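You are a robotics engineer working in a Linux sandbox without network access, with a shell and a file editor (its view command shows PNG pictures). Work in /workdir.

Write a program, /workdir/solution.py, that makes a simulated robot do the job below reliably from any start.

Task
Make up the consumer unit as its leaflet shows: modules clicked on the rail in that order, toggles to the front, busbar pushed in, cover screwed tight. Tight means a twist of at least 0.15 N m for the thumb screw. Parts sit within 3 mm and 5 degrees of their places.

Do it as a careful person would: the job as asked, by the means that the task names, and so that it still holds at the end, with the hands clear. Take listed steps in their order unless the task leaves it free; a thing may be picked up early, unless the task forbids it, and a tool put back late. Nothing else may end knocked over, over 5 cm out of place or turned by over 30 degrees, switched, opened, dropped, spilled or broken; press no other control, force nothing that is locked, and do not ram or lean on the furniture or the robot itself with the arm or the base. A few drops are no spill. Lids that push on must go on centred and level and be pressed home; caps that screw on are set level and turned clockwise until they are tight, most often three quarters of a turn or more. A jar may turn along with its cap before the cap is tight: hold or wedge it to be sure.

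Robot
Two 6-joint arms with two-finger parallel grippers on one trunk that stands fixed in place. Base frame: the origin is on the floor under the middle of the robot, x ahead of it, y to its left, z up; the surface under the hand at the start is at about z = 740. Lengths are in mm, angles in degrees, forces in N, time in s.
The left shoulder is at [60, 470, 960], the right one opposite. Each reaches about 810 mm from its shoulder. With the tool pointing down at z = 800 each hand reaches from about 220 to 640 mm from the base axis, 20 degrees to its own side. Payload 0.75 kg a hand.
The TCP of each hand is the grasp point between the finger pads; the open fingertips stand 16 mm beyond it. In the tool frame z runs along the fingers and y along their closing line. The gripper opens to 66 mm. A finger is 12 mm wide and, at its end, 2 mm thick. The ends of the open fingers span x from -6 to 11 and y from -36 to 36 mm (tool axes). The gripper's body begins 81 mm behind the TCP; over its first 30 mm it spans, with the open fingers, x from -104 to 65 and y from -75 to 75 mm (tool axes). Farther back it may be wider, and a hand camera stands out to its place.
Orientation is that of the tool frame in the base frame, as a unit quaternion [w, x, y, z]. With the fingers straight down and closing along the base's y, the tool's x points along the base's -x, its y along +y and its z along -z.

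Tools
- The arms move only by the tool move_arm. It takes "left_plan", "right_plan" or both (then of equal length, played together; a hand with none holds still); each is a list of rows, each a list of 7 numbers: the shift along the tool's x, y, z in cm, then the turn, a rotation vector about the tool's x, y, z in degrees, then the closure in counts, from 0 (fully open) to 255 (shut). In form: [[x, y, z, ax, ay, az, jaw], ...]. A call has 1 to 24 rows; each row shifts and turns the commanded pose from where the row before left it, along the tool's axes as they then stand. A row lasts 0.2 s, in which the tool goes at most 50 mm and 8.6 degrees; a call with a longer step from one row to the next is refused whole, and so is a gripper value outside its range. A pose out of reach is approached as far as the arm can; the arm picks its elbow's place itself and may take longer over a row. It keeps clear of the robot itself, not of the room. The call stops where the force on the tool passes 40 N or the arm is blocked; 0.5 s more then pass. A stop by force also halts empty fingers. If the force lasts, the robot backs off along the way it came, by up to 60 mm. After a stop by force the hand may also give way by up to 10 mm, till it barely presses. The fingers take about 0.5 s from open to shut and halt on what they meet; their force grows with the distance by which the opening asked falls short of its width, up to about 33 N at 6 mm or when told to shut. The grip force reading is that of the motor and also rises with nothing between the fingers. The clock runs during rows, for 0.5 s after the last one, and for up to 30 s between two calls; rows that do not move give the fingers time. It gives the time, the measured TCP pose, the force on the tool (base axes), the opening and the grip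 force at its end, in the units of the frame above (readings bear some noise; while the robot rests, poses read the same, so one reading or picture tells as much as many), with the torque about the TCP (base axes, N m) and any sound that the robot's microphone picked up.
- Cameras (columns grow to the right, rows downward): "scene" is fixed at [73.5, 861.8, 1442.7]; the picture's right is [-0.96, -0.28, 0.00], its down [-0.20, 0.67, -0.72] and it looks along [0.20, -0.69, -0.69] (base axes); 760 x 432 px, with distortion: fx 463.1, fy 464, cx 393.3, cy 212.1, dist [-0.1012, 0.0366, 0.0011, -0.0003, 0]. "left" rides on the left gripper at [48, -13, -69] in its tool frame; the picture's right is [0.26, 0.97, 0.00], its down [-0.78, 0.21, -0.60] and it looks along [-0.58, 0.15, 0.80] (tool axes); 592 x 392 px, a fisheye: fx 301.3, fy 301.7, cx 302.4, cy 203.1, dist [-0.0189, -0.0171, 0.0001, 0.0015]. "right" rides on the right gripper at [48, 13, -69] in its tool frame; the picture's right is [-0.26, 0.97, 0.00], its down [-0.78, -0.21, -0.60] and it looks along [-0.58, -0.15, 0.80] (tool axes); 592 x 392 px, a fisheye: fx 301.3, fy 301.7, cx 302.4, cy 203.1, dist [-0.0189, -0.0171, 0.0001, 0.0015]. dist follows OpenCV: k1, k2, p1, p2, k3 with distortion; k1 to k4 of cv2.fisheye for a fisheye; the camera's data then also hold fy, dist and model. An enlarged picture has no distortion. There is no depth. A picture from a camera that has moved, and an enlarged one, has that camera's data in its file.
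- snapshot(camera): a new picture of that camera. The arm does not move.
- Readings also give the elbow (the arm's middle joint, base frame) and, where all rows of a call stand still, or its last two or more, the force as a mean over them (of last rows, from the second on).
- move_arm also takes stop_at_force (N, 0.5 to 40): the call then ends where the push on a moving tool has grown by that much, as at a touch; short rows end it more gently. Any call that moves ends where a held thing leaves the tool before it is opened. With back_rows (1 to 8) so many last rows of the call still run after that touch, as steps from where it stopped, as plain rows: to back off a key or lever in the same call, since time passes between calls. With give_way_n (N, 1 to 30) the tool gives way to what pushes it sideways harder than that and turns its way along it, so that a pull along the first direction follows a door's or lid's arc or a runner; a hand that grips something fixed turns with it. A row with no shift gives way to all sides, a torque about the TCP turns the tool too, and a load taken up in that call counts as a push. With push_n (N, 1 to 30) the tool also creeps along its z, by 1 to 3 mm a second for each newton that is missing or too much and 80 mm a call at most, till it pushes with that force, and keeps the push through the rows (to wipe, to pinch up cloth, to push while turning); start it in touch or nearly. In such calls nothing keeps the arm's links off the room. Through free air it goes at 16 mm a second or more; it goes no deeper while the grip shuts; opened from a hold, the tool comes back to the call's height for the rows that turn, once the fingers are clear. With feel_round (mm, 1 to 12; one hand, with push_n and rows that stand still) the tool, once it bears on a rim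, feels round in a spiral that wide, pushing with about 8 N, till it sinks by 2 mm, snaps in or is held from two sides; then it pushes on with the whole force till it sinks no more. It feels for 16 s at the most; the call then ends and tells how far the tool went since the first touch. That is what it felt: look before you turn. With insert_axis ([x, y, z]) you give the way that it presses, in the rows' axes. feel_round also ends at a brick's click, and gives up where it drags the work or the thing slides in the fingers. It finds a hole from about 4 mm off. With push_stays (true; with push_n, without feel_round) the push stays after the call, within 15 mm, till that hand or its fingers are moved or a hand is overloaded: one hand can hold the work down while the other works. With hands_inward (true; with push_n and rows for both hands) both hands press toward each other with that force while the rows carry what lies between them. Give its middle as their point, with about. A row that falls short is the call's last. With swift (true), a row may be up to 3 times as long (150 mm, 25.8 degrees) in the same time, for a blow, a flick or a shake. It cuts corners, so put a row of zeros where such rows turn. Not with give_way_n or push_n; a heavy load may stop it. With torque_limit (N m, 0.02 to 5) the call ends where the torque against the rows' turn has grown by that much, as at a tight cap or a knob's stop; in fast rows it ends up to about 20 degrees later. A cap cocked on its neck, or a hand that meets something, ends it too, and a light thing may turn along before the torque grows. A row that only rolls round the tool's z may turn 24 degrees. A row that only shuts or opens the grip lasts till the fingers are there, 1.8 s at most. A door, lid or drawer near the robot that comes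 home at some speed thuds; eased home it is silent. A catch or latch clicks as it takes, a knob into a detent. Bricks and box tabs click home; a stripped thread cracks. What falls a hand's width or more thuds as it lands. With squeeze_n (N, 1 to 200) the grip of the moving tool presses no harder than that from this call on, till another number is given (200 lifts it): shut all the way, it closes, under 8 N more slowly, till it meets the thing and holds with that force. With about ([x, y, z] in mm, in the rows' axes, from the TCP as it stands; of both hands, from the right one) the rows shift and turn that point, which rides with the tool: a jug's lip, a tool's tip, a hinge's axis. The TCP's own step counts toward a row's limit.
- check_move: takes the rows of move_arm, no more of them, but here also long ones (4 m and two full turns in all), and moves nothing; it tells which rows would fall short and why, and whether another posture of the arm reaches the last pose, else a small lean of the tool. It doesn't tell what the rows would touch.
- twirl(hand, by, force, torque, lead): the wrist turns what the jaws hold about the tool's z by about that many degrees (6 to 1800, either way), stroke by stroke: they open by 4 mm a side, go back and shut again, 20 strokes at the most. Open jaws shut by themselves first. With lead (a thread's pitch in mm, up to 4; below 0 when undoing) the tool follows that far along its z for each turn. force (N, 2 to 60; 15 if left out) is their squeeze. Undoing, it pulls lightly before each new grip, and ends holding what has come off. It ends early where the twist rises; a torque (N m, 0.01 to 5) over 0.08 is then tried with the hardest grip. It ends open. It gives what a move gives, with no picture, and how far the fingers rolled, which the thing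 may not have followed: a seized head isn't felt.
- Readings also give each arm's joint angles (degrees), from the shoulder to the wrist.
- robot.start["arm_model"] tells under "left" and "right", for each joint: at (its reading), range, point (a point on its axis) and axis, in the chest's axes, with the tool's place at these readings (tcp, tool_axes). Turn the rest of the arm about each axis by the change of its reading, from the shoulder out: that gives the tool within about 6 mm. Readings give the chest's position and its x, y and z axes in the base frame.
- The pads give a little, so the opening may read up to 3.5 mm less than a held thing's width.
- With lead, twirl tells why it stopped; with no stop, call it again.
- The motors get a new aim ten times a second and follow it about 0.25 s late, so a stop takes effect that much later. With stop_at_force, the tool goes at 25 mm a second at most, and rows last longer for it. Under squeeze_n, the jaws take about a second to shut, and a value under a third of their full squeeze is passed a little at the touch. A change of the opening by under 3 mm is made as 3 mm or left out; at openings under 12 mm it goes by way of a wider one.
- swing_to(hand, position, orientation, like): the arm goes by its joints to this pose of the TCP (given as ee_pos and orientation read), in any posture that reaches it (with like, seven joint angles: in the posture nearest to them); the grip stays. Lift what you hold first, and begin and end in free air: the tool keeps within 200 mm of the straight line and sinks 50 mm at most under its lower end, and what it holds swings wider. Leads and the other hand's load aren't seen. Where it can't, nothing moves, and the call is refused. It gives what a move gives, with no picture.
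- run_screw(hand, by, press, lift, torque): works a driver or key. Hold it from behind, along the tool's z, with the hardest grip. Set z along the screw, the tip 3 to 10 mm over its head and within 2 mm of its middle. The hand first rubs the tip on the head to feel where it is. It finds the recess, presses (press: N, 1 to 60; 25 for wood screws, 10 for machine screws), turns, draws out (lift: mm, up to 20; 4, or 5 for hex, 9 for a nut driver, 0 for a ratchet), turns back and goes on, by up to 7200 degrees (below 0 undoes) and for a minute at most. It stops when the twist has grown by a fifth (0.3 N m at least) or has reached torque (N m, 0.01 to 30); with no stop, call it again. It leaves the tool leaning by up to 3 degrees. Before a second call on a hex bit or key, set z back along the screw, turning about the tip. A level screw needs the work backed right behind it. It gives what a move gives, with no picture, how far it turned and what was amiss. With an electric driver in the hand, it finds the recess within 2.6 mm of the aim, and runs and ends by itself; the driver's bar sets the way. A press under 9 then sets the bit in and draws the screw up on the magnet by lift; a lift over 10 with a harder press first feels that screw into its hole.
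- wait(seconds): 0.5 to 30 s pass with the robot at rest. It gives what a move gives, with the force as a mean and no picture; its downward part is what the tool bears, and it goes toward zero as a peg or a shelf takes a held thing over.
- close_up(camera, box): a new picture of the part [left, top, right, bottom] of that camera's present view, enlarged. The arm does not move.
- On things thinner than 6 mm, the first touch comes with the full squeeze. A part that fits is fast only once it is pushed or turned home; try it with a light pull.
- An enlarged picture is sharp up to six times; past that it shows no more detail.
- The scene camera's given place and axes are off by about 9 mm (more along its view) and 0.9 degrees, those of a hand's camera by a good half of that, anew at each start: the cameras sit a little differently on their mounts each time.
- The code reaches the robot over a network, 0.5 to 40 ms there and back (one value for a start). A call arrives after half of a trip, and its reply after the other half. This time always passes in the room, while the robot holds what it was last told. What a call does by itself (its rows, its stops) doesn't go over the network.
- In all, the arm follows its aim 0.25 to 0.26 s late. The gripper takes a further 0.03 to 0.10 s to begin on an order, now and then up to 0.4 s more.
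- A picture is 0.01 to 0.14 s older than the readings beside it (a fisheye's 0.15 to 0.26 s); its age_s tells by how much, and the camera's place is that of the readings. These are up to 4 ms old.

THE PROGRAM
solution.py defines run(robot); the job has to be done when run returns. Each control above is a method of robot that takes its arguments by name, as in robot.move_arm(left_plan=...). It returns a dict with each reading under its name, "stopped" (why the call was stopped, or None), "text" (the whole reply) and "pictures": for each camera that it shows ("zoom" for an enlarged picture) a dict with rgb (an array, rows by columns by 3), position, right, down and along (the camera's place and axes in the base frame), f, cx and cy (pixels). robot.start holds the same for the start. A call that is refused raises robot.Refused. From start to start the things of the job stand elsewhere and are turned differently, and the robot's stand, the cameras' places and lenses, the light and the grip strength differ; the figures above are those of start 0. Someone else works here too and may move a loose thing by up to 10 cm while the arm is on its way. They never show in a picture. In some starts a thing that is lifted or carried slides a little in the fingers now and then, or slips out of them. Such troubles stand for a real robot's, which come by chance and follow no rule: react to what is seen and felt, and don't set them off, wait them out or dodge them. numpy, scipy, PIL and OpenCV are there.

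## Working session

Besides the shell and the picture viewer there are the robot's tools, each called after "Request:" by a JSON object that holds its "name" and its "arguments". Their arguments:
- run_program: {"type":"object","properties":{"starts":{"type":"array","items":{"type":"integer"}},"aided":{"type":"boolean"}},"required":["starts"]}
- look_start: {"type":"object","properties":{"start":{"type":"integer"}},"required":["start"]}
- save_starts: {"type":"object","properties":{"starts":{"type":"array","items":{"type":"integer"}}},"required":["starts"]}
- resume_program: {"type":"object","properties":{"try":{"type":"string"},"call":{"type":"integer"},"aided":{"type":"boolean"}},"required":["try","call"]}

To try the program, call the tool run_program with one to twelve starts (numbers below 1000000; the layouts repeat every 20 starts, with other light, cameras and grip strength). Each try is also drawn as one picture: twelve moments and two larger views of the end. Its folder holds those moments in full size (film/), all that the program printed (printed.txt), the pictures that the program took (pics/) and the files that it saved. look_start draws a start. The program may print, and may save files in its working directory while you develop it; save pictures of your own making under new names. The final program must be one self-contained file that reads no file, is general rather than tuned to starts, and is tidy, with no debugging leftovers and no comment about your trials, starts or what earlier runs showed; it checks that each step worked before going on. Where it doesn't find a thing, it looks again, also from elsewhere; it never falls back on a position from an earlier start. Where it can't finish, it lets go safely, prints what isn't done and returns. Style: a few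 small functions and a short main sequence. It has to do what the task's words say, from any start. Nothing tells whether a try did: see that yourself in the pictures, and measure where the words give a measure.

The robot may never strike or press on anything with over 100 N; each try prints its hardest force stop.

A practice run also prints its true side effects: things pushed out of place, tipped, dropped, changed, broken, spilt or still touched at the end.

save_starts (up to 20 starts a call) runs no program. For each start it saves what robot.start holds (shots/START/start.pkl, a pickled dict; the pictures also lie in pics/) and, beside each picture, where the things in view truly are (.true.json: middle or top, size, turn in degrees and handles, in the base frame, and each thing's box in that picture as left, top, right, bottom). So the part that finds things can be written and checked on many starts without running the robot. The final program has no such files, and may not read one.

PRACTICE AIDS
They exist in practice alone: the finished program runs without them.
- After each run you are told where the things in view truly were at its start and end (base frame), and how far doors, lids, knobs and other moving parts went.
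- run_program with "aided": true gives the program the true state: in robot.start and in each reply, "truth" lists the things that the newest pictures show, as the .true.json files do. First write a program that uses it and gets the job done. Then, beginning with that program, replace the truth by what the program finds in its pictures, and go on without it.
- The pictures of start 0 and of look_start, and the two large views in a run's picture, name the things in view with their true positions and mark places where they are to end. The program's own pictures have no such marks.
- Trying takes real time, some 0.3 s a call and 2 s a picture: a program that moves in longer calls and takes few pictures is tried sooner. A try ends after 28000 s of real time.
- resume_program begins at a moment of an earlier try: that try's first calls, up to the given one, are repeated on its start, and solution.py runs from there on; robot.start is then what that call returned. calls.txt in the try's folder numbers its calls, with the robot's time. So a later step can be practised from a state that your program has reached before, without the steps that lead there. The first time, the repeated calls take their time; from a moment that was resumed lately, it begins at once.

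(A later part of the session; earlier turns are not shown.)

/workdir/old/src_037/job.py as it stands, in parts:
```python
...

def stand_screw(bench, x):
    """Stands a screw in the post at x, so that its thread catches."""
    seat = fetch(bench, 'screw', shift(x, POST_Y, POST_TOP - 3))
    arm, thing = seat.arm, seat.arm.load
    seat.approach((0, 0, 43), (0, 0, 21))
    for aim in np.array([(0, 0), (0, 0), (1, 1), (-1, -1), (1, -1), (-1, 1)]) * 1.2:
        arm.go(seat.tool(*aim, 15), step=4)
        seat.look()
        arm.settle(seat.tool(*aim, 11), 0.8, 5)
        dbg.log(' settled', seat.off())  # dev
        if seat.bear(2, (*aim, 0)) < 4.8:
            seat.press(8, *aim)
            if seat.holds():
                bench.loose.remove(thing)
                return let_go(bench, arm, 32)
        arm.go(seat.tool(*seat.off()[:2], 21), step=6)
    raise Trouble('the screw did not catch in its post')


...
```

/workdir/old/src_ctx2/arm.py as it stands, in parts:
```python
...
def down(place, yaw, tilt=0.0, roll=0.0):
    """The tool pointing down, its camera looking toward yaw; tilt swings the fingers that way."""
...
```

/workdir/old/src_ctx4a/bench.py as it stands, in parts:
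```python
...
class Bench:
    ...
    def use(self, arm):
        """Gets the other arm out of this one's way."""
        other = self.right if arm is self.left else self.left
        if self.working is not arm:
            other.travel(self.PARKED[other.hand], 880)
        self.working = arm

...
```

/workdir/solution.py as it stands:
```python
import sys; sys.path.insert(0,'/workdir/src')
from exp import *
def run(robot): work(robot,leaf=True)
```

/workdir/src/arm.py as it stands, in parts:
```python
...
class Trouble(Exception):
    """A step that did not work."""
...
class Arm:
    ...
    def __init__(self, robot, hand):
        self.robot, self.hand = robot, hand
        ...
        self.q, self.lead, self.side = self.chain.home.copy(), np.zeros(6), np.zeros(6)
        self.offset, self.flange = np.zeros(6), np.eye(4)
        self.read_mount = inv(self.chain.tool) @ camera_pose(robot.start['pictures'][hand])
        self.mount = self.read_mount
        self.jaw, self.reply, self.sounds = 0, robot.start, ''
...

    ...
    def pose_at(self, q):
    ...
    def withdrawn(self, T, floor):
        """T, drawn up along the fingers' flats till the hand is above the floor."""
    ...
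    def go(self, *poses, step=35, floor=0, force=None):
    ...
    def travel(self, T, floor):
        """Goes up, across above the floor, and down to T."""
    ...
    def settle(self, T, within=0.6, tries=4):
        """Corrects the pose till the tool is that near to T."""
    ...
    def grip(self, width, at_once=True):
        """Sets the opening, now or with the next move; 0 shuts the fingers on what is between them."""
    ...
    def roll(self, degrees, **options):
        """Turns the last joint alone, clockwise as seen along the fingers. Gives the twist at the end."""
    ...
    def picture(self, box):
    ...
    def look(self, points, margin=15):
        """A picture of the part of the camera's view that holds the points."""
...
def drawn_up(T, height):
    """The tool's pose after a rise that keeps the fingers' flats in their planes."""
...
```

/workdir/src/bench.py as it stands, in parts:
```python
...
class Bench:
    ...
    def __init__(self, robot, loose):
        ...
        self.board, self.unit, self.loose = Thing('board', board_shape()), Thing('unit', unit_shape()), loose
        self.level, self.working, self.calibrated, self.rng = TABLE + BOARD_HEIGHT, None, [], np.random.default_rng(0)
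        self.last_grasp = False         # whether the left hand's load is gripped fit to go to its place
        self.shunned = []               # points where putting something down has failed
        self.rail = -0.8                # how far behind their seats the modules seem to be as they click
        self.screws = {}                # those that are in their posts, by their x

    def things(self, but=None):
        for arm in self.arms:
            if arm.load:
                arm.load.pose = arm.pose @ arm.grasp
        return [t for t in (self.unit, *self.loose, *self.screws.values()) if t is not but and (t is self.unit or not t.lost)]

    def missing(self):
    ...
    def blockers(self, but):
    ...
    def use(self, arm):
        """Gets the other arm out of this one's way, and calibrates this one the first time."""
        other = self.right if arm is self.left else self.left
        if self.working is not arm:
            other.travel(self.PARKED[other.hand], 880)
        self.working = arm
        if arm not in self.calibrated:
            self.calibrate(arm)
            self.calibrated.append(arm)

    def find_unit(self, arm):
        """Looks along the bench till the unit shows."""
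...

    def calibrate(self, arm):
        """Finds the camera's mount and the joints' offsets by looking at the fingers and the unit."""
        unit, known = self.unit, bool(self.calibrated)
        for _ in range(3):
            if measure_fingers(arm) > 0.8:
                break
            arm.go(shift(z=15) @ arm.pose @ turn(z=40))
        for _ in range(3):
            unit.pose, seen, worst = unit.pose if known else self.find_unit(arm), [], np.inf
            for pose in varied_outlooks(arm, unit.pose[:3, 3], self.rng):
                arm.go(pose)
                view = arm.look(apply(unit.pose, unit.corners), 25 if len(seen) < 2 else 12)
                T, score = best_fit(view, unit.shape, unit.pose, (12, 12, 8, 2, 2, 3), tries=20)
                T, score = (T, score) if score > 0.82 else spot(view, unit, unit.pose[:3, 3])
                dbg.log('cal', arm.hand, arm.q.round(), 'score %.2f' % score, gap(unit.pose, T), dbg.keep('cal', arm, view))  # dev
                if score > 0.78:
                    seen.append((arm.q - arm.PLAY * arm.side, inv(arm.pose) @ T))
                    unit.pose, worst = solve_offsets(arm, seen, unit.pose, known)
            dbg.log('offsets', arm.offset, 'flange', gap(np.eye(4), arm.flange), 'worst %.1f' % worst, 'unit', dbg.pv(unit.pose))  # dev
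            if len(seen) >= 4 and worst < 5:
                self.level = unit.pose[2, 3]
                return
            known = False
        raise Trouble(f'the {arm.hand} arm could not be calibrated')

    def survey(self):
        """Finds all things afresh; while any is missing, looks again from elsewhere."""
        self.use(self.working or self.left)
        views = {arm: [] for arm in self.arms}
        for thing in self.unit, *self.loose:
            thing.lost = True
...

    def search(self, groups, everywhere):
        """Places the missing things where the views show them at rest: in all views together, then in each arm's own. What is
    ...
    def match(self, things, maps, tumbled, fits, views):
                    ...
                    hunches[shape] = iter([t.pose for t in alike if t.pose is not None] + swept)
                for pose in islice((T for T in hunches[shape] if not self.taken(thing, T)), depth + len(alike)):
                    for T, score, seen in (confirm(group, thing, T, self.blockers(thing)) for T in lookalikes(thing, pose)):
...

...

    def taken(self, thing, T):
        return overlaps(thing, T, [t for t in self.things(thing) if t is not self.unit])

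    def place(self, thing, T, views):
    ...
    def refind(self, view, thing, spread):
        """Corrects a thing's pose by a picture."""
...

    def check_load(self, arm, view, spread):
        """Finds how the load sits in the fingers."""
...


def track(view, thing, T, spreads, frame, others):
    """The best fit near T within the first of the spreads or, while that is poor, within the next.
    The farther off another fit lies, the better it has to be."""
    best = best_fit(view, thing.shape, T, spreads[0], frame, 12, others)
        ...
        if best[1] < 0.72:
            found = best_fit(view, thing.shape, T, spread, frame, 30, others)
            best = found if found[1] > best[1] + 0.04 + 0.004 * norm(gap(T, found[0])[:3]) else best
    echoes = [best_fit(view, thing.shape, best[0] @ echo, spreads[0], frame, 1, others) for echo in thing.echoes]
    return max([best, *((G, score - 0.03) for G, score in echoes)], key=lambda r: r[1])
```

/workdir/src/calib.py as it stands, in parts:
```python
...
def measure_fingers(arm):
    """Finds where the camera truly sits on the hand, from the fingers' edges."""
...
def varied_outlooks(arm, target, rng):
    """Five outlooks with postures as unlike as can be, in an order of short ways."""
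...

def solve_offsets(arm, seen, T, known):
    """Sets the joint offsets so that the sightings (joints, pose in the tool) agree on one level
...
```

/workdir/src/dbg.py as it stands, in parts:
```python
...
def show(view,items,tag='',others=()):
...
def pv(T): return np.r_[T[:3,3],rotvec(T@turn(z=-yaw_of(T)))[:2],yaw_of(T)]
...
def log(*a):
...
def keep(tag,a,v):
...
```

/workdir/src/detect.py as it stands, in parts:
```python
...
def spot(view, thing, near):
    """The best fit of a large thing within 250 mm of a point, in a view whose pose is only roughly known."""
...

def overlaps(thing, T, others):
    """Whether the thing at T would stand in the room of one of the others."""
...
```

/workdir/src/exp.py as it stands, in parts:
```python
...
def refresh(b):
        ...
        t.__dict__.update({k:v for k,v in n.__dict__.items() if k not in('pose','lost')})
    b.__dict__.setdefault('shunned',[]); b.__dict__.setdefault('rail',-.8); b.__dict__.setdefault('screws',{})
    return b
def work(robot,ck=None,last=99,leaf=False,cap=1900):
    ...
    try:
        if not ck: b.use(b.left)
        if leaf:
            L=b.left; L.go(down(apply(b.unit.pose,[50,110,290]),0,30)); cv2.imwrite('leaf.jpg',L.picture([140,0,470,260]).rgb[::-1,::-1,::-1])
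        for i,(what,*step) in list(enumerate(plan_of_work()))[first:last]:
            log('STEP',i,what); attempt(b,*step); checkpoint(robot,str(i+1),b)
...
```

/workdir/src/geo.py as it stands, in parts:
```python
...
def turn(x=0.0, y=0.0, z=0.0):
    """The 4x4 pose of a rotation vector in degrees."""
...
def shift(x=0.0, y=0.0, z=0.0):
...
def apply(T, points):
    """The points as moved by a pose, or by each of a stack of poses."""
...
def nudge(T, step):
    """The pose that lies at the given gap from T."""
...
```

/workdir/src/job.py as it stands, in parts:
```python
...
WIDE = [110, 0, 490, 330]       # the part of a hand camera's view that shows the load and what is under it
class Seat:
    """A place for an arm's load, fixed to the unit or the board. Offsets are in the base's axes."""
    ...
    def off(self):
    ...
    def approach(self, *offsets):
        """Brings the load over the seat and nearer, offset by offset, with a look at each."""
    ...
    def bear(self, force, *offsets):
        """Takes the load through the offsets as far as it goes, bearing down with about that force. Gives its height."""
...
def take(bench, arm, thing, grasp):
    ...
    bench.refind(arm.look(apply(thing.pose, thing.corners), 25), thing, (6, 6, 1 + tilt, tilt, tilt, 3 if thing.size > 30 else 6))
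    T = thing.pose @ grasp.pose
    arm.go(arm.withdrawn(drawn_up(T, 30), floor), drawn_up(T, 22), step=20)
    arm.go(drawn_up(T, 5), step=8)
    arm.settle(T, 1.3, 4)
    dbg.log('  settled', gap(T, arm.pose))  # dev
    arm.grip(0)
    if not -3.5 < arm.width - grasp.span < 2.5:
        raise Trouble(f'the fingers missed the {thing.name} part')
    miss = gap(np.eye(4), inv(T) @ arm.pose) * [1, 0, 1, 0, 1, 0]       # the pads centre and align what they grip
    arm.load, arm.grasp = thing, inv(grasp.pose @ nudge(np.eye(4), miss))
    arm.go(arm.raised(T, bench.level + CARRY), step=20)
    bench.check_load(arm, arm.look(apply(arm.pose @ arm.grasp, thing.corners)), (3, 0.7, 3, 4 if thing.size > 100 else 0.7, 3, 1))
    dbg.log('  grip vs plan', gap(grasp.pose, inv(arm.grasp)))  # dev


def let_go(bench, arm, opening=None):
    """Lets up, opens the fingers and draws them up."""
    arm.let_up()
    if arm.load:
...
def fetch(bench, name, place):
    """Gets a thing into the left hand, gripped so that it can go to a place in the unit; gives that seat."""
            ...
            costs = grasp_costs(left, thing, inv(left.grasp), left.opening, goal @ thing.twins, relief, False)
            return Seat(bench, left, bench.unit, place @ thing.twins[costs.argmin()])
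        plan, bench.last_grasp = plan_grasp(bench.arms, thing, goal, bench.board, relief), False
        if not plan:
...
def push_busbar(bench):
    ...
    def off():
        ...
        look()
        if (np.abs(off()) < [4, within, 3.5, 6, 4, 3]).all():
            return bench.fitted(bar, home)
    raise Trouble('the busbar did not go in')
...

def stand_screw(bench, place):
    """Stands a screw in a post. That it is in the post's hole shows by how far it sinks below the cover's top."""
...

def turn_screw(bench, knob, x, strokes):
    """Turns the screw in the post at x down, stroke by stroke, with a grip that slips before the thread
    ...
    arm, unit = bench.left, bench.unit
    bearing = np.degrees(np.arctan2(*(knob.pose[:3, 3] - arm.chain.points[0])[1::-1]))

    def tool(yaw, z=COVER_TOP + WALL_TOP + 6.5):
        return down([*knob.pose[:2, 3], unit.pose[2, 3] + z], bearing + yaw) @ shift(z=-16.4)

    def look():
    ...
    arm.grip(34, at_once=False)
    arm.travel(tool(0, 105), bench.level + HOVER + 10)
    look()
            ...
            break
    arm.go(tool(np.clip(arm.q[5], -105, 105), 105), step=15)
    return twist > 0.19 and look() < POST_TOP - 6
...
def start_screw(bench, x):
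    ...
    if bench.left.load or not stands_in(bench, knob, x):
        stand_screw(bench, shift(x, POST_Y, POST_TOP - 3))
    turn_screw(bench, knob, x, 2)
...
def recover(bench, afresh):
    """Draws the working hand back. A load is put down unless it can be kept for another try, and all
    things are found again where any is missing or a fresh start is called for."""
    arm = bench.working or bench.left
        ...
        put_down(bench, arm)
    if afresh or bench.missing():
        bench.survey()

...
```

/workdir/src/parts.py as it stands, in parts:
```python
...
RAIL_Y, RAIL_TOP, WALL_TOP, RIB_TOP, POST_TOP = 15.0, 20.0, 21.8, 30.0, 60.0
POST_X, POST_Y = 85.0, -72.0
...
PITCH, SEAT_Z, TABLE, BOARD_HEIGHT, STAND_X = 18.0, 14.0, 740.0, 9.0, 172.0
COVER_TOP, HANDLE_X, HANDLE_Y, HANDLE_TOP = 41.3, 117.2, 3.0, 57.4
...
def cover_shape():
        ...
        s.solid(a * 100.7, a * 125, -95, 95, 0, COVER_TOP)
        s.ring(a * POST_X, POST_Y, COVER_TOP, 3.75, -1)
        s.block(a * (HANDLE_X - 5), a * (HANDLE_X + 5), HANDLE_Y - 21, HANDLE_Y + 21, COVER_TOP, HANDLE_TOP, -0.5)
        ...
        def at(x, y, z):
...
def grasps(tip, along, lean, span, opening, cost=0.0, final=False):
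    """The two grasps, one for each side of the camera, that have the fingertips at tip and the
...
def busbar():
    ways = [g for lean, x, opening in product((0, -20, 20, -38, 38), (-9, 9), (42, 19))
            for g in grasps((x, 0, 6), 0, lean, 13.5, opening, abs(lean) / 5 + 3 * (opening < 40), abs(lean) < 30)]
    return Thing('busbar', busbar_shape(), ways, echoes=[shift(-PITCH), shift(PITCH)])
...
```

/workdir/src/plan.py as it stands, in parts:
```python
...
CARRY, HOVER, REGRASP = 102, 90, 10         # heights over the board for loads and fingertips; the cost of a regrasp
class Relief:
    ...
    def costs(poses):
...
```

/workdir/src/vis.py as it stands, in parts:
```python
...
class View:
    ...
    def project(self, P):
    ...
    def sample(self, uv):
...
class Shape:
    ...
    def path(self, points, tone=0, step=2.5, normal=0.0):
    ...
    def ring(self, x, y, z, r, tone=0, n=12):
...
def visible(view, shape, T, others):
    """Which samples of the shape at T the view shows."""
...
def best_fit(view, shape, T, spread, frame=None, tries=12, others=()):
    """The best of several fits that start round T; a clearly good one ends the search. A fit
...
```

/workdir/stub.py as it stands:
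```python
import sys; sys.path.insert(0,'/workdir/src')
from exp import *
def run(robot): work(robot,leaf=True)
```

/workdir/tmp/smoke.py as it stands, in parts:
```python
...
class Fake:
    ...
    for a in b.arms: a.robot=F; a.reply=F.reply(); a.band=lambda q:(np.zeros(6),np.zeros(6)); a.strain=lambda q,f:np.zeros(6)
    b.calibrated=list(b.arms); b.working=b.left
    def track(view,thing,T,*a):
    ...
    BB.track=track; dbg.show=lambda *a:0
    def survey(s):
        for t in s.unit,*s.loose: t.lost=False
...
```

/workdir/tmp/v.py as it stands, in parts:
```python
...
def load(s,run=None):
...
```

```bash
cd /workdir/src; python3 - <<'E'
import re
def sub(f,a,b):
    s=open(f).read(); assert s.count(a)==1,(f,a,s.count(a)); open(f,'w').write(s.replace(a,b))

# ---- A: joint calibration
s=open('calib.py').read(); i=s.index('def solve_offsets')
open('calib.py','w').write(s[:i]+'''def solve_offsets(arms, T):
    """Sets the arms' joint offsets so that all their sightings agree on one level pose near T; the
    second arm's, made from afar, count less. Gives that pose and the worst miss."""
    spread = np.r_[np.tile(np.r_[1.5, 1, 1, 2.5, 2.5, 4, [0.7] * 3, [0.25] * 3], 2), 50, 50, 8, 10]

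    def misses(x):
        for arm, own in zip(arms, x[:24].reshape(2, 12)):
            arm.offset, arm.flange = own[:6], nudge(np.eye(4), own[6:])
        level = nudge(T, np.r_[x[24:27], 0, 0, x[27]])
        gaps = [gap(level, arm.pose_at(q) @ S) / doubt for arm, doubt in zip(arms, (1, 1.5)) for q, S in arm.sightings]
        return level, np.array(gaps) / [0.7, 0.7, 0.7, 0.2, 0.2, 0.2]

    x = least_squares(lambda x: np.r_[misses(x)[1].ravel(), x / spread], np.zeros(28)).x
    level, miss = misses(x)
    return level, np.abs(miss).max()
''')
sub('arm.py','''        self.offset, self.flange = np.zeros(6), np.eye(4)
''','''        self.offset, self.flange = np.zeros(6), np.eye(4)
        self.sightings = []                      # of the unit, for calibration: the joints, and its pose in the tool's frame
''')
sub('bench.py','''        self.level, self.working, self.calibrated, self.rng = TABLE + BOARD_HEIGHT, None, [], np.random.default_rng(0)
''','''        self.level, self.working, self.rng = TABLE + BOARD_HEIGHT, None, np.random.default_rng(0)
''')
sub('bench.py','''        """Gets the other arm out of this one's way, and calibrates this one the first time."""''','''        """Gets the other arm out of this one's way."""''')
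sub('bench.py','''        self.working = arm
        if arm not in self.calibrated:
            self.calibrate(arm)
            self.calibrated.append(arm)
''','''        self.working = arm
''')
s=open('bench.py').read(); i=s.index('    def calibrate'); j=s.index('    def survey')
open('bench.py','w').write(s[:i]+'''    def calibrate(self, arm):
        """Finds the camera's mount and the joints' offsets by looking at the fingers and the unit."""
        unit, seen = self.unit, arm.sightings
        self.use(arm)
        for _ in range(3):
            if measure_fingers(arm) > 0.8:
                break
            arm.go(shift(z=15) @ arm.pose @ turn(z=40))
        for _ in range(3):
            unit.pose = unit.pose if self.left.sightings else self.find_unit(arm)
            for pose in varied_outlooks(arm, unit.pose[:3, 3], self.rng):
                arm.go(pose)
                view = arm.look(apply(unit.pose, unit.corners), 25 if len(seen) < 2 else 12)
                T, score = best_fit(view, unit.shape, unit.pose, (12, 12, 8, 2, 2, 3) if seen else (15, 15, 15, 3, 3, 5), tries=30)
                T, score = (T, score) if score > 0.82 else spot(view, unit, unit.pose[:3, 3])
                dbg.log('cal', arm.hand, arm.q.round(), 'score %.2f' % score, gap(unit.pose, T), dbg.keep('cal', arm, view))  # dev
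                if score > 0.78:
                    seen.append((arm.q - arm.PLAY * arm.side, inv(arm.pose) @ T))
                    unit.pose, worst = solve_offsets(self.arms, unit.pose)
                    dbg.log('offsets', self.left.offset, self.right.offset, 'worst %.1f' % worst, 'unit', dbg.pv(unit.pose))  # dev
                    if worst > 4.5:
                        seen.clear()
            if len(seen) >= 4:
                self.level = unit.pose[2, 3]
                return
        self.left.sightings, self.right.sightings = [], []
        raise Trouble(f'the {arm.hand} arm could not be calibrated')

'''+s[j:])
sub('bench.py','''        self.use(self.working or self.left)
        views = {arm: [] for arm in self.arms}
''','''        for arm in self.arms:
            if len(arm.sightings) < 4:
                self.calibrate(arm)
        views = {arm: [] for arm in self.arms}
''')

# ---- screws stand only in their block or in a post
sub('bench.py','''        return overlaps(thing, T, [t for t in self.things(thing) if t is not self.unit])
''','''        """Whether the thing can't be at T: another is there, or it would have to stand without a hole to stand in."""
        holes = np.r_[apply(self.board.pose, [(75, 115, 0), (128, 115, 0)]), apply(self.unit.pose, [(-POST_X, POST_Y, 0), (POST_X, POST_Y, 0)])]
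        unheld = thing.stands and T[2, 2] > 0.9 and norm(holes[:, :2] - T[:2, 3], axis=1).min() > 14
        return unheld or overlaps(thing, T, [t for t in self.things(thing) if t is not self.unit])
''')
s=open('bench.py').read(); open('bench.py','w').write(s.replace('self.taken(','self.barred(').replace('def taken(','def barred('))

# ---- near look
sub('bench.py','''    def check_load(self''','''    def refine(self, arm, thing):
        """Corrects a thing's pose by a picture from close by, if that shows it clearly."""
        view, others = arm.look(apply(thing.pose, thing.corners)), self.blockers(thing)
        T, score = best_fit(view, thing.shape, thing.pose, (2.5, 2.5, 2.5, 0.7, 0.7, 1.5), None, 8, others)
        dbg.log('  refine', thing.name, '%.2f' % score, gap(thing.pose, T), dbg.show(view, [(thing.shape, T)], 'near', others))  # dev
        if score > 0.72:
            thing.pose = T

    def check_load(self''')
sub('bench.py','''    The farther off another fit lies, the better it has to be."""''','''    The farther off another fit lies and the fewer edges it shows, the better it has to be."""''')
sub('bench.py','''            found = best_fit(view, thing.shape, T, spread, frame, 30, others)
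            best = found if found[1] > best[1] + 0.04 + 0.004 * norm(gap(T, found[0])[:3]) else best
''','''            G, score = best_fit(view, thing.shape, T, spread, frame, 30, others)
            margin = 0.02 + 0.004 * norm(gap(T, G)[:3]) + 3 / (visible(view, thing.shape, G, others).sum() + 1)
            best = (G, score) if score > best[1] + margin else best
''')
sub('job.py','''    T = thing.pose @ grasp.pose
    arm.go(arm.withdrawn(drawn_up(T, 30), floor), drawn_up(T, 22), step=20)
    arm.go(drawn_up(T, 5), step=8)
    arm.settle(T, 1.3, 4)
    dbg.log('  settled', gap(T, arm.pose))  # dev
    arm.grip(0)
    if not -3.5 < arm.width - grasp.span < 2.5:
        raise Trouble(f'the fingers missed the {thing.name} part')
''','''    T = thing.pose @ grasp.pose
    arm.go(arm.withdrawn(drawn_up(T, 30), floor), drawn_up(T, 26), step=20)
    for _ in range(3):
        bench.refine(arm, thing)
        T = thing.pose @ grasp.pose
        arm.go(drawn_up(T, 20), drawn_up(T, 5), step=8)
        arm.settle(T, 1.3, 4)
        dbg.log('  settled', gap(T, arm.pose))  # dev
        arm.grip(0)
        if -3.5 < arm.width - grasp.span < 2.5:
            break
        dbg.log('  MISS', arm.width)  # dev
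        arm.grip(max(grasp.opening, arm.width + 6))
        arm.go(drawn_up(T, 26), step=10)
        arm.grip(grasp.opening)
    else:
        raise Trouble(f'the fingers missed the {thing.name} part')
''')
sub('parts.py','grasps((x, 0, 6), 0, lean, 13.5, opening','grasps((x, 0, 6.5), 0, lean, 13.5, opening')
sub('parts.py','s.ring(a * POST_X, POST_Y, COVER_TOP, 3.75, -1)','s.ring(a * POST_X, POST_Y, COVER_TOP, 4.6, -1)')

# ---- B: the bar can't have jumped by a tooth while it was pushed
sub('job.py','''        look()
        if (np.abs(off()) < [4, within, 3.5, 6, 4, 3]).all():''','''        look()
        bar.pose = bar.pose @ shift(-PITCH * np.round(off()[0] / PITCH))        # with its teeth hidden, a fit can be off by one
        if (np.abs(off()) < [4, within, 3.5, 6, 4, 3]).all():''')

# ---- C: the screw
sub('detect.py','''def overlaps(thing''','''def bore_offset(view, T):
    """How far a post's dark bore lies from the middle of the cover's hole at about T; zero where it does not show clearly."""
    grid = np.array(list(product(np.arange(-3.6, 3.7, 0.2), repeat=2)))
    round_ = np.array([(np.cos(a), np.sin(a)) for a in np.radians(np.arange(0, 360, 10))])

    def rims(middles, r, z):
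        outer, inner = (apply(T, np.insert(middles[:, None] + (r + d) * round_, 2, z, axis=2)) for d in (0.25, -0.25))
        return (view.sample(view.project(outer)) - view.sample(view.project(inner))).mean(2)

    hole, eye = grid[rims(grid, 4.6, 0).clip(-0.1, 0.15).sum(1).argmax()], apply(inv(T), view.pose[:3, 3])
    showing = norm(grid[:, None] + 2.7 * round_ + 4 * eye[:2] / eye[2], axis=2) < 4.2
    scores = ((rims(hole + grid, 2.7, -4).clip(-0.1, 0.3) - 0.03) * showing).sum(1)
    bore_offset.note = hole, grid[scores.argmax()], scores.max()  # dev
    return grid[scores.argmax()] * (scores.max() > 3.2)


def overlaps(thing''')
s=open('job.py').read(); i=s.index('def stand_screw'); j=s.index('def turn_screw')
open('job.py','w').write(s[:i]+'''def over_post(bench, at, yaw, z):
    """The left hand pointing down with its fingertips z over the cover; yaw counts from the middle of its roll."""
    bearing = np.degrees(np.arctan2(*(at - bench.left.chain.points[0])[1::-1]))
    return down([*at[:2], bench.unit.pose[2, 3] + WALL_TOP + COVER_TOP + z], bearing + yaw) @ shift(z=-16.4)


def find_post(bench, x):
    """Looks down through the cover's hole at x and notes where the post under it has its bore."""
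    arm, unit, hole = bench.left, bench.unit, shift(x, POST_Y, WALL_TOP + COVER_TOP)
    bench.use(arm)
    arm.grip(44, at_once=False)
    arm.travel(over_post(bench, (unit.pose @ hole)[:3, 3], 0, 50) @ shift(-25), bench.level + HOVER + 10)
    bench.refind(arm.picture(WIDE), unit, (3, 3, 1.5, 0.3, 0.3, 1))
    view = arm.look([(unit.pose @ hole)[:3, 3]])
    bench.posts[x] = [x, POST_Y] + bore_offset(view, unit.pose @ hole)
    dbg.log(' bore', *bore_offset.note, dbg.show(view, [(unit.shape, unit.pose)], 'bore'))  # dev


def stand_screw(bench, x):
    """Stands a screw in the post at x. That it is in the bore shows by how far it sinks below the cover's top;
    before each further try, that top is felt for."""
    if not bench.left.load:
        find_post(bench, x)
    seat = fetch(bench, 'screw', shift(*bench.posts[x], POST_TOP - 3))
    arm, top = seat.arm, 6.5
    seat.approach((0, 0, 43), (0, 0, 19))
    for aim in (0, 0), (0, 0), (0, 1.6), (-1.6, 0), (0, -1.6), (1.6, 0):
        arm.go(seat.tool(*aim, 12), step=4)
        arm.settle(seat.tool(*aim, top + 4), 0.7, 6)
        dbg.log(' settled', seat.off())  # dev
        sunk = top - seat.bear(2, (*aim, top - 7))
        if 3.4 < sunk < 4.6:
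            sunk = top - seat.bear(2, (*seat.off()[:2], top - 8))
        dbg.log(' sunk %.1f' % sunk)  # dev
        if sunk > 4.5:
            return let_go(bench, arm, 32)
        arm.go(seat.tool(*seat.off()[:2], 13), seat.tool(0, 9, 11), step=4)
        top = np.clip(seat.bear(1, (0, 9, 3.5)), 4.5, 8.5)
        arm.go(seat.tool(0, 9, 19), seat.tool(0, 0, 19), step=6)
        seat.look()
    raise Trouble('the screw did not go into its post')


'''+s[j:])
sub('job.py','''    bearing = np.degrees(np.arctan2(*(knob.pose[:3, 3] - arm.chain.points[0])[1::-1]))

    def tool(yaw, z=COVER_TOP + WALL_TOP + 6.5):
        return down([*knob.pose[:2, 3], unit.pose[2, 3] + z], bearing + yaw) @ shift(z=-16.4)
''','''
    def tool(yaw, z=6.5):
        return over_post(bench, knob.pose[:3, 3], yaw, z)
''')
sub('job.py','arm.travel(tool(0, 105), bench.level + HOVER + 10)','arm.travel(tool(0, 42), bench.level + HOVER + 10)')
sub('job.py','arm.go(tool(np.clip(arm.q[5], -105, 105), 105), step=15)','arm.go(tool(np.clip(arm.q[5], -105, 105), 42), step=15)')
sub('job.py','stand_screw(bench, shift(x, POST_Y, POST_TOP - 3))','stand_screw(bench, x)')
sub('bench.py','''        self.screws = {}                # those that are in their posts, by their x
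''','''        self.posts, self.screws = {}, {}        # by their x: where the posts' bores are, and the screws that are in them
''')
sub('job.py','''            return Seat(bench, left, bench.unit, place @ thing.twins[costs.argmin()])
''','''            ahead = apply(place @ thing.twins @ inv(left.grasp), [(0, 0, 85)])[:, 0, :2]      # for the camera's sake, over the unit
            costs += norm((np.abs(ahead) - [125, 95]).clip(0), axis=1) / 5
            return Seat(bench, left, bench.unit, place @ thing.twins[costs.argmin()])
''')

# ---- D: look from where the hand is first
sub('job.py','''    """Draws the working hand back. A load is put down unless it can be kept for another try, and all
    things are found again where any is missing or a fresh start is called for."""''','''    """Draws the working hand back. A load is put down unless it can be kept for another try. What is missing is
    sought from where the hand is; where that fails or a fresh start is called for, all things are found again."""''')
sub('job.py','''    if afresh or bench.missing():
        bench.survey()''','''    if bench.missing() and not (afresh or bench.unit.lost):
        bench.search([[arm.picture([70, 0, 530, 360])]], False)
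    if afresh or bench.missing():
        bench.survey()''')
sub('exp.py',"        if not ck: b.use(b.left)\n        if leaf:\n            L=b.left; L.go(down(apply(b.unit.pose,[50,110,290]),0,30)); cv2.imwrite('leaf.jpg',L.picture([140,0,470,260]).rgb[::-1,::-1,::-1])\n","")
sub('exp.py',"b.__dict__.setdefault('screws',{})","b.__dict__.setdefault('screws',{}); b.__dict__.setdefault('posts',{})\n    for a in b.arms: a.__dict__.setdefault('sightings',[0]*5)")
E
sed -i 's/b.calibrated=list(b.arms); //' ../tmp/smoke.py; grep -n "calibrated" *.py; cat ../tmp/t5.py; cat ../tmp/v.py | head -40
```

```text
bench.py:96:        raise Trouble(f'the {arm.hand} arm could not be calibrated')
# re-survey on the views kept at a failure: run:start:first_view
from w1 import *
from exp import *
from b3 import ck
import glob
for nm in sys.argv[1:]:
    run,s,a,*f=nm.split(':'); a=int(a)
    V,U,tr=views(run,s,f'log{f[0] if f else 99}.pkl'); V=[v for v in V if v.tag[0]=='s'][a:a+8]
    n=max(int(f.split('_')[-1][:-4]) for f in glob.glob(f'/workdir/runs/{run}_start{s}/ck_*.pkl'))
    n=int(f[0]) if f else n
    class R: pass
    r=R(); b=refresh(restore(r,f'/workdir/runs/{run}_start{s}/ck_{n}.pkl'))
    for t in b.unit,*b.loose: t.lost=True
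    log('==',nm); t=time.time()
    b.search([g for g in ([v for v in V if v.hand==h] for h in('left','right')) if g],False)
    print(nm,'ck',n,'missing',[t.name for t in b.missing()],'%.0fs'%(time.time()-t),[(t.name,pv(t.pose).round()) for t in b.loose if not t.lost and abs(t.pose[2,:3]).max()<.99],flush=True)
    pickle.dump(b,open(f'b_{run}_{s}_{a}.pkl','wb'))
import sys; sys.path.insert(0,'/workdir/src')
from dbg import *
import glob
def load(s,run=None):
    f=sorted(glob.glob(f'/workdir/runs/{run or "0[2-3]?"}_start{s}/log0.pkl'))[-1]
    LOG,U,tr=pickle.load(open(f,'rb'))
    V=[]
    for l in LOG:
        v=View(dict(rgb=l['rgb'],f=l['f'],cx=l['c'][0],cy=l['c'][1]),l['pose'],[(finger_blocker(l['width']),l['tool'])]); v.tag=l['tag']; v.hand=l['hand']; V.append(v)
    return V,U,tr
def sheet(ims,cols,size,out='/workdir/tmp/a.png'):
    T=[]
    for im in ims:
        k=size/max(im.shape[:2]); im=cv2.resize(im,None,fx=k,fy=k,interpolation=cv2.INTER_AREA); t=np.zeros((size,size,3),np.uint8); t[:im.shape[0],:im.shape[1]]=im[:size,:size]; T.append(t)
    while len(T)%cols: T.append(T[0]*0)
    cv2.imwrite(out,np.vstack([np.hstack(T[i:i+cols]) for i in range(0,len(T),cols)]))
```

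```bash
cd /workdir/src; sed -i 's/seat.tool(0, 9, 11)/seat.tool(0, 11, 11)/; s/seat.bear(1, (0, 9, 3.5))/seat.bear(1, (0, 11, 3.5))/; s/seat.tool(0, 9, 19)/seat.tool(0, 11, 19)/' job.py; cd ../tmp/a; cat > ../h3.py <<'E'
import sys,pickle; sys.path.insert(0,'/workdir/src')
from job import *
import dbg
for s,step,N,U,knob in pickle.load(open('/workdir/tmp/holes.pkl','rb')):
    x=POST_X if step==12 else -POST_X
    print(s,step,bore_offset(N,U@shift(x,POST_Y,WALL_TOP+COVER_TOP)),bore_offset.note)
E
python3 ../h3.py | head -12; timeout 550 python3 ../smoke.py 034:9 2>&1 | tail -20; grep -E "STEP|TROUBLE|bore|sunk" dev.log | tail -40
```

```text
20 12 [-0.  0.] (array([-0.2,  1. ]), array([-3. ,  2.8]), np.float32(0.9748888))
20 13 [-0.  0.] (array([ 0. , -0.6]), array([-1.8,  0. ]), np.float32(1.9291188))
20 13 [0. 0.] (array([-2.6,  0.6]), array([0.4, 0. ]), np.float32(1.9443067))
20 13 [-0. -0.] (array([-3.4,  3.6]), array([-3.6, -2.6]), np.float32(0.13149258))
24 12 [-0.8 -0.4] (array([0. , 0.2]), array([-0.8, -0.4]), np.float32(5.812094))
24 13 [-0.6  0.6] (array([0.4, 0.2]), array([-0.6,  0.6]), np.float32(7.9861608))
25 12 [-1.4  0.4] (array([ 0. , -0.4]), array([-1.4,  0.4]), np.float32(4.86))
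25 13 [-1.  0.] (array([ 0. , -0.2]), array([-1.,  0.]), np.float32(6.1782594))
28 12 [0.2 0.6] (array([-0.2, -0.2]), array([0.2, 0.6]), np.float32(7.050401))
28 13 [0.2 0.6] (array([-1. , -0.2]), array([0.2, 0.6]), np.float32(8.52108))
36 12 [-1.   1.4] (array([-0.4, -0.4]), array([-1. ,  1.4]), np.float32(5.13))
36 13 [-1.   0.8] (array([0.6, 0.4]), array([-1. ,  0.8]), np.float32(6.439665))
Trouble: the blue part has slid in the fingers.
Trouble: the red part is not where it was.
Trouble: the left arm was stopped: fake.
Trouble: the left arm was stopped: fake.
Trouble: the unit part is not where it was.
Trouble: the unit part is not where it was.
Trouble: the busbar part has slid in the fingers.
034:9 sim 1047.9999999999993 real 25.64545750617981
STEP click the red module on
TROUBLE the blue part has slid in the fingers 43.4
TROUBLE the red part is not where it was 122.09999999999998
TROUBLE the left arm was stopped: fake 143.0
STEP click the black module on
STEP click the blue module on
STEP click the yellow module on
STEP click the blue module on
STEP click the green module on
STEP click the yellow module on
TROUBLE the left arm was stopped: fake 495.8000000000006
TROUBLE the unit part is not where it was 500.50000000000057
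STEP click the green module on
STEP click the blank module on
TROUBLE the unit part is not where it was 637.1
STEP push the busbar in
TROUBLE the busbar part has slid in the fingers 734.899999999999
STEP put the cover on
STEP start the right screw
 bore [-0.8  0. ] [-3.4 -3.4] -0.26999903 0
 sunk 6.9
STEP start the left screw
 bore [3.4 2.8] [-3.6 -3.6] -0.26999998 0
 sunk 6.9
STEP tighten the left screw
STEP tighten the right screw
```

```bash
cd /workdir; cp stub.py solution.py; cp -r src old/src_039
free -g | head -2; df -h /workdir | tail -1
```

```text
               total        used        free      shared  buff/cache   available
Mem:               3           0           3           0           0           3
/dev/vda        252G  9.6G   72G  12% /
```

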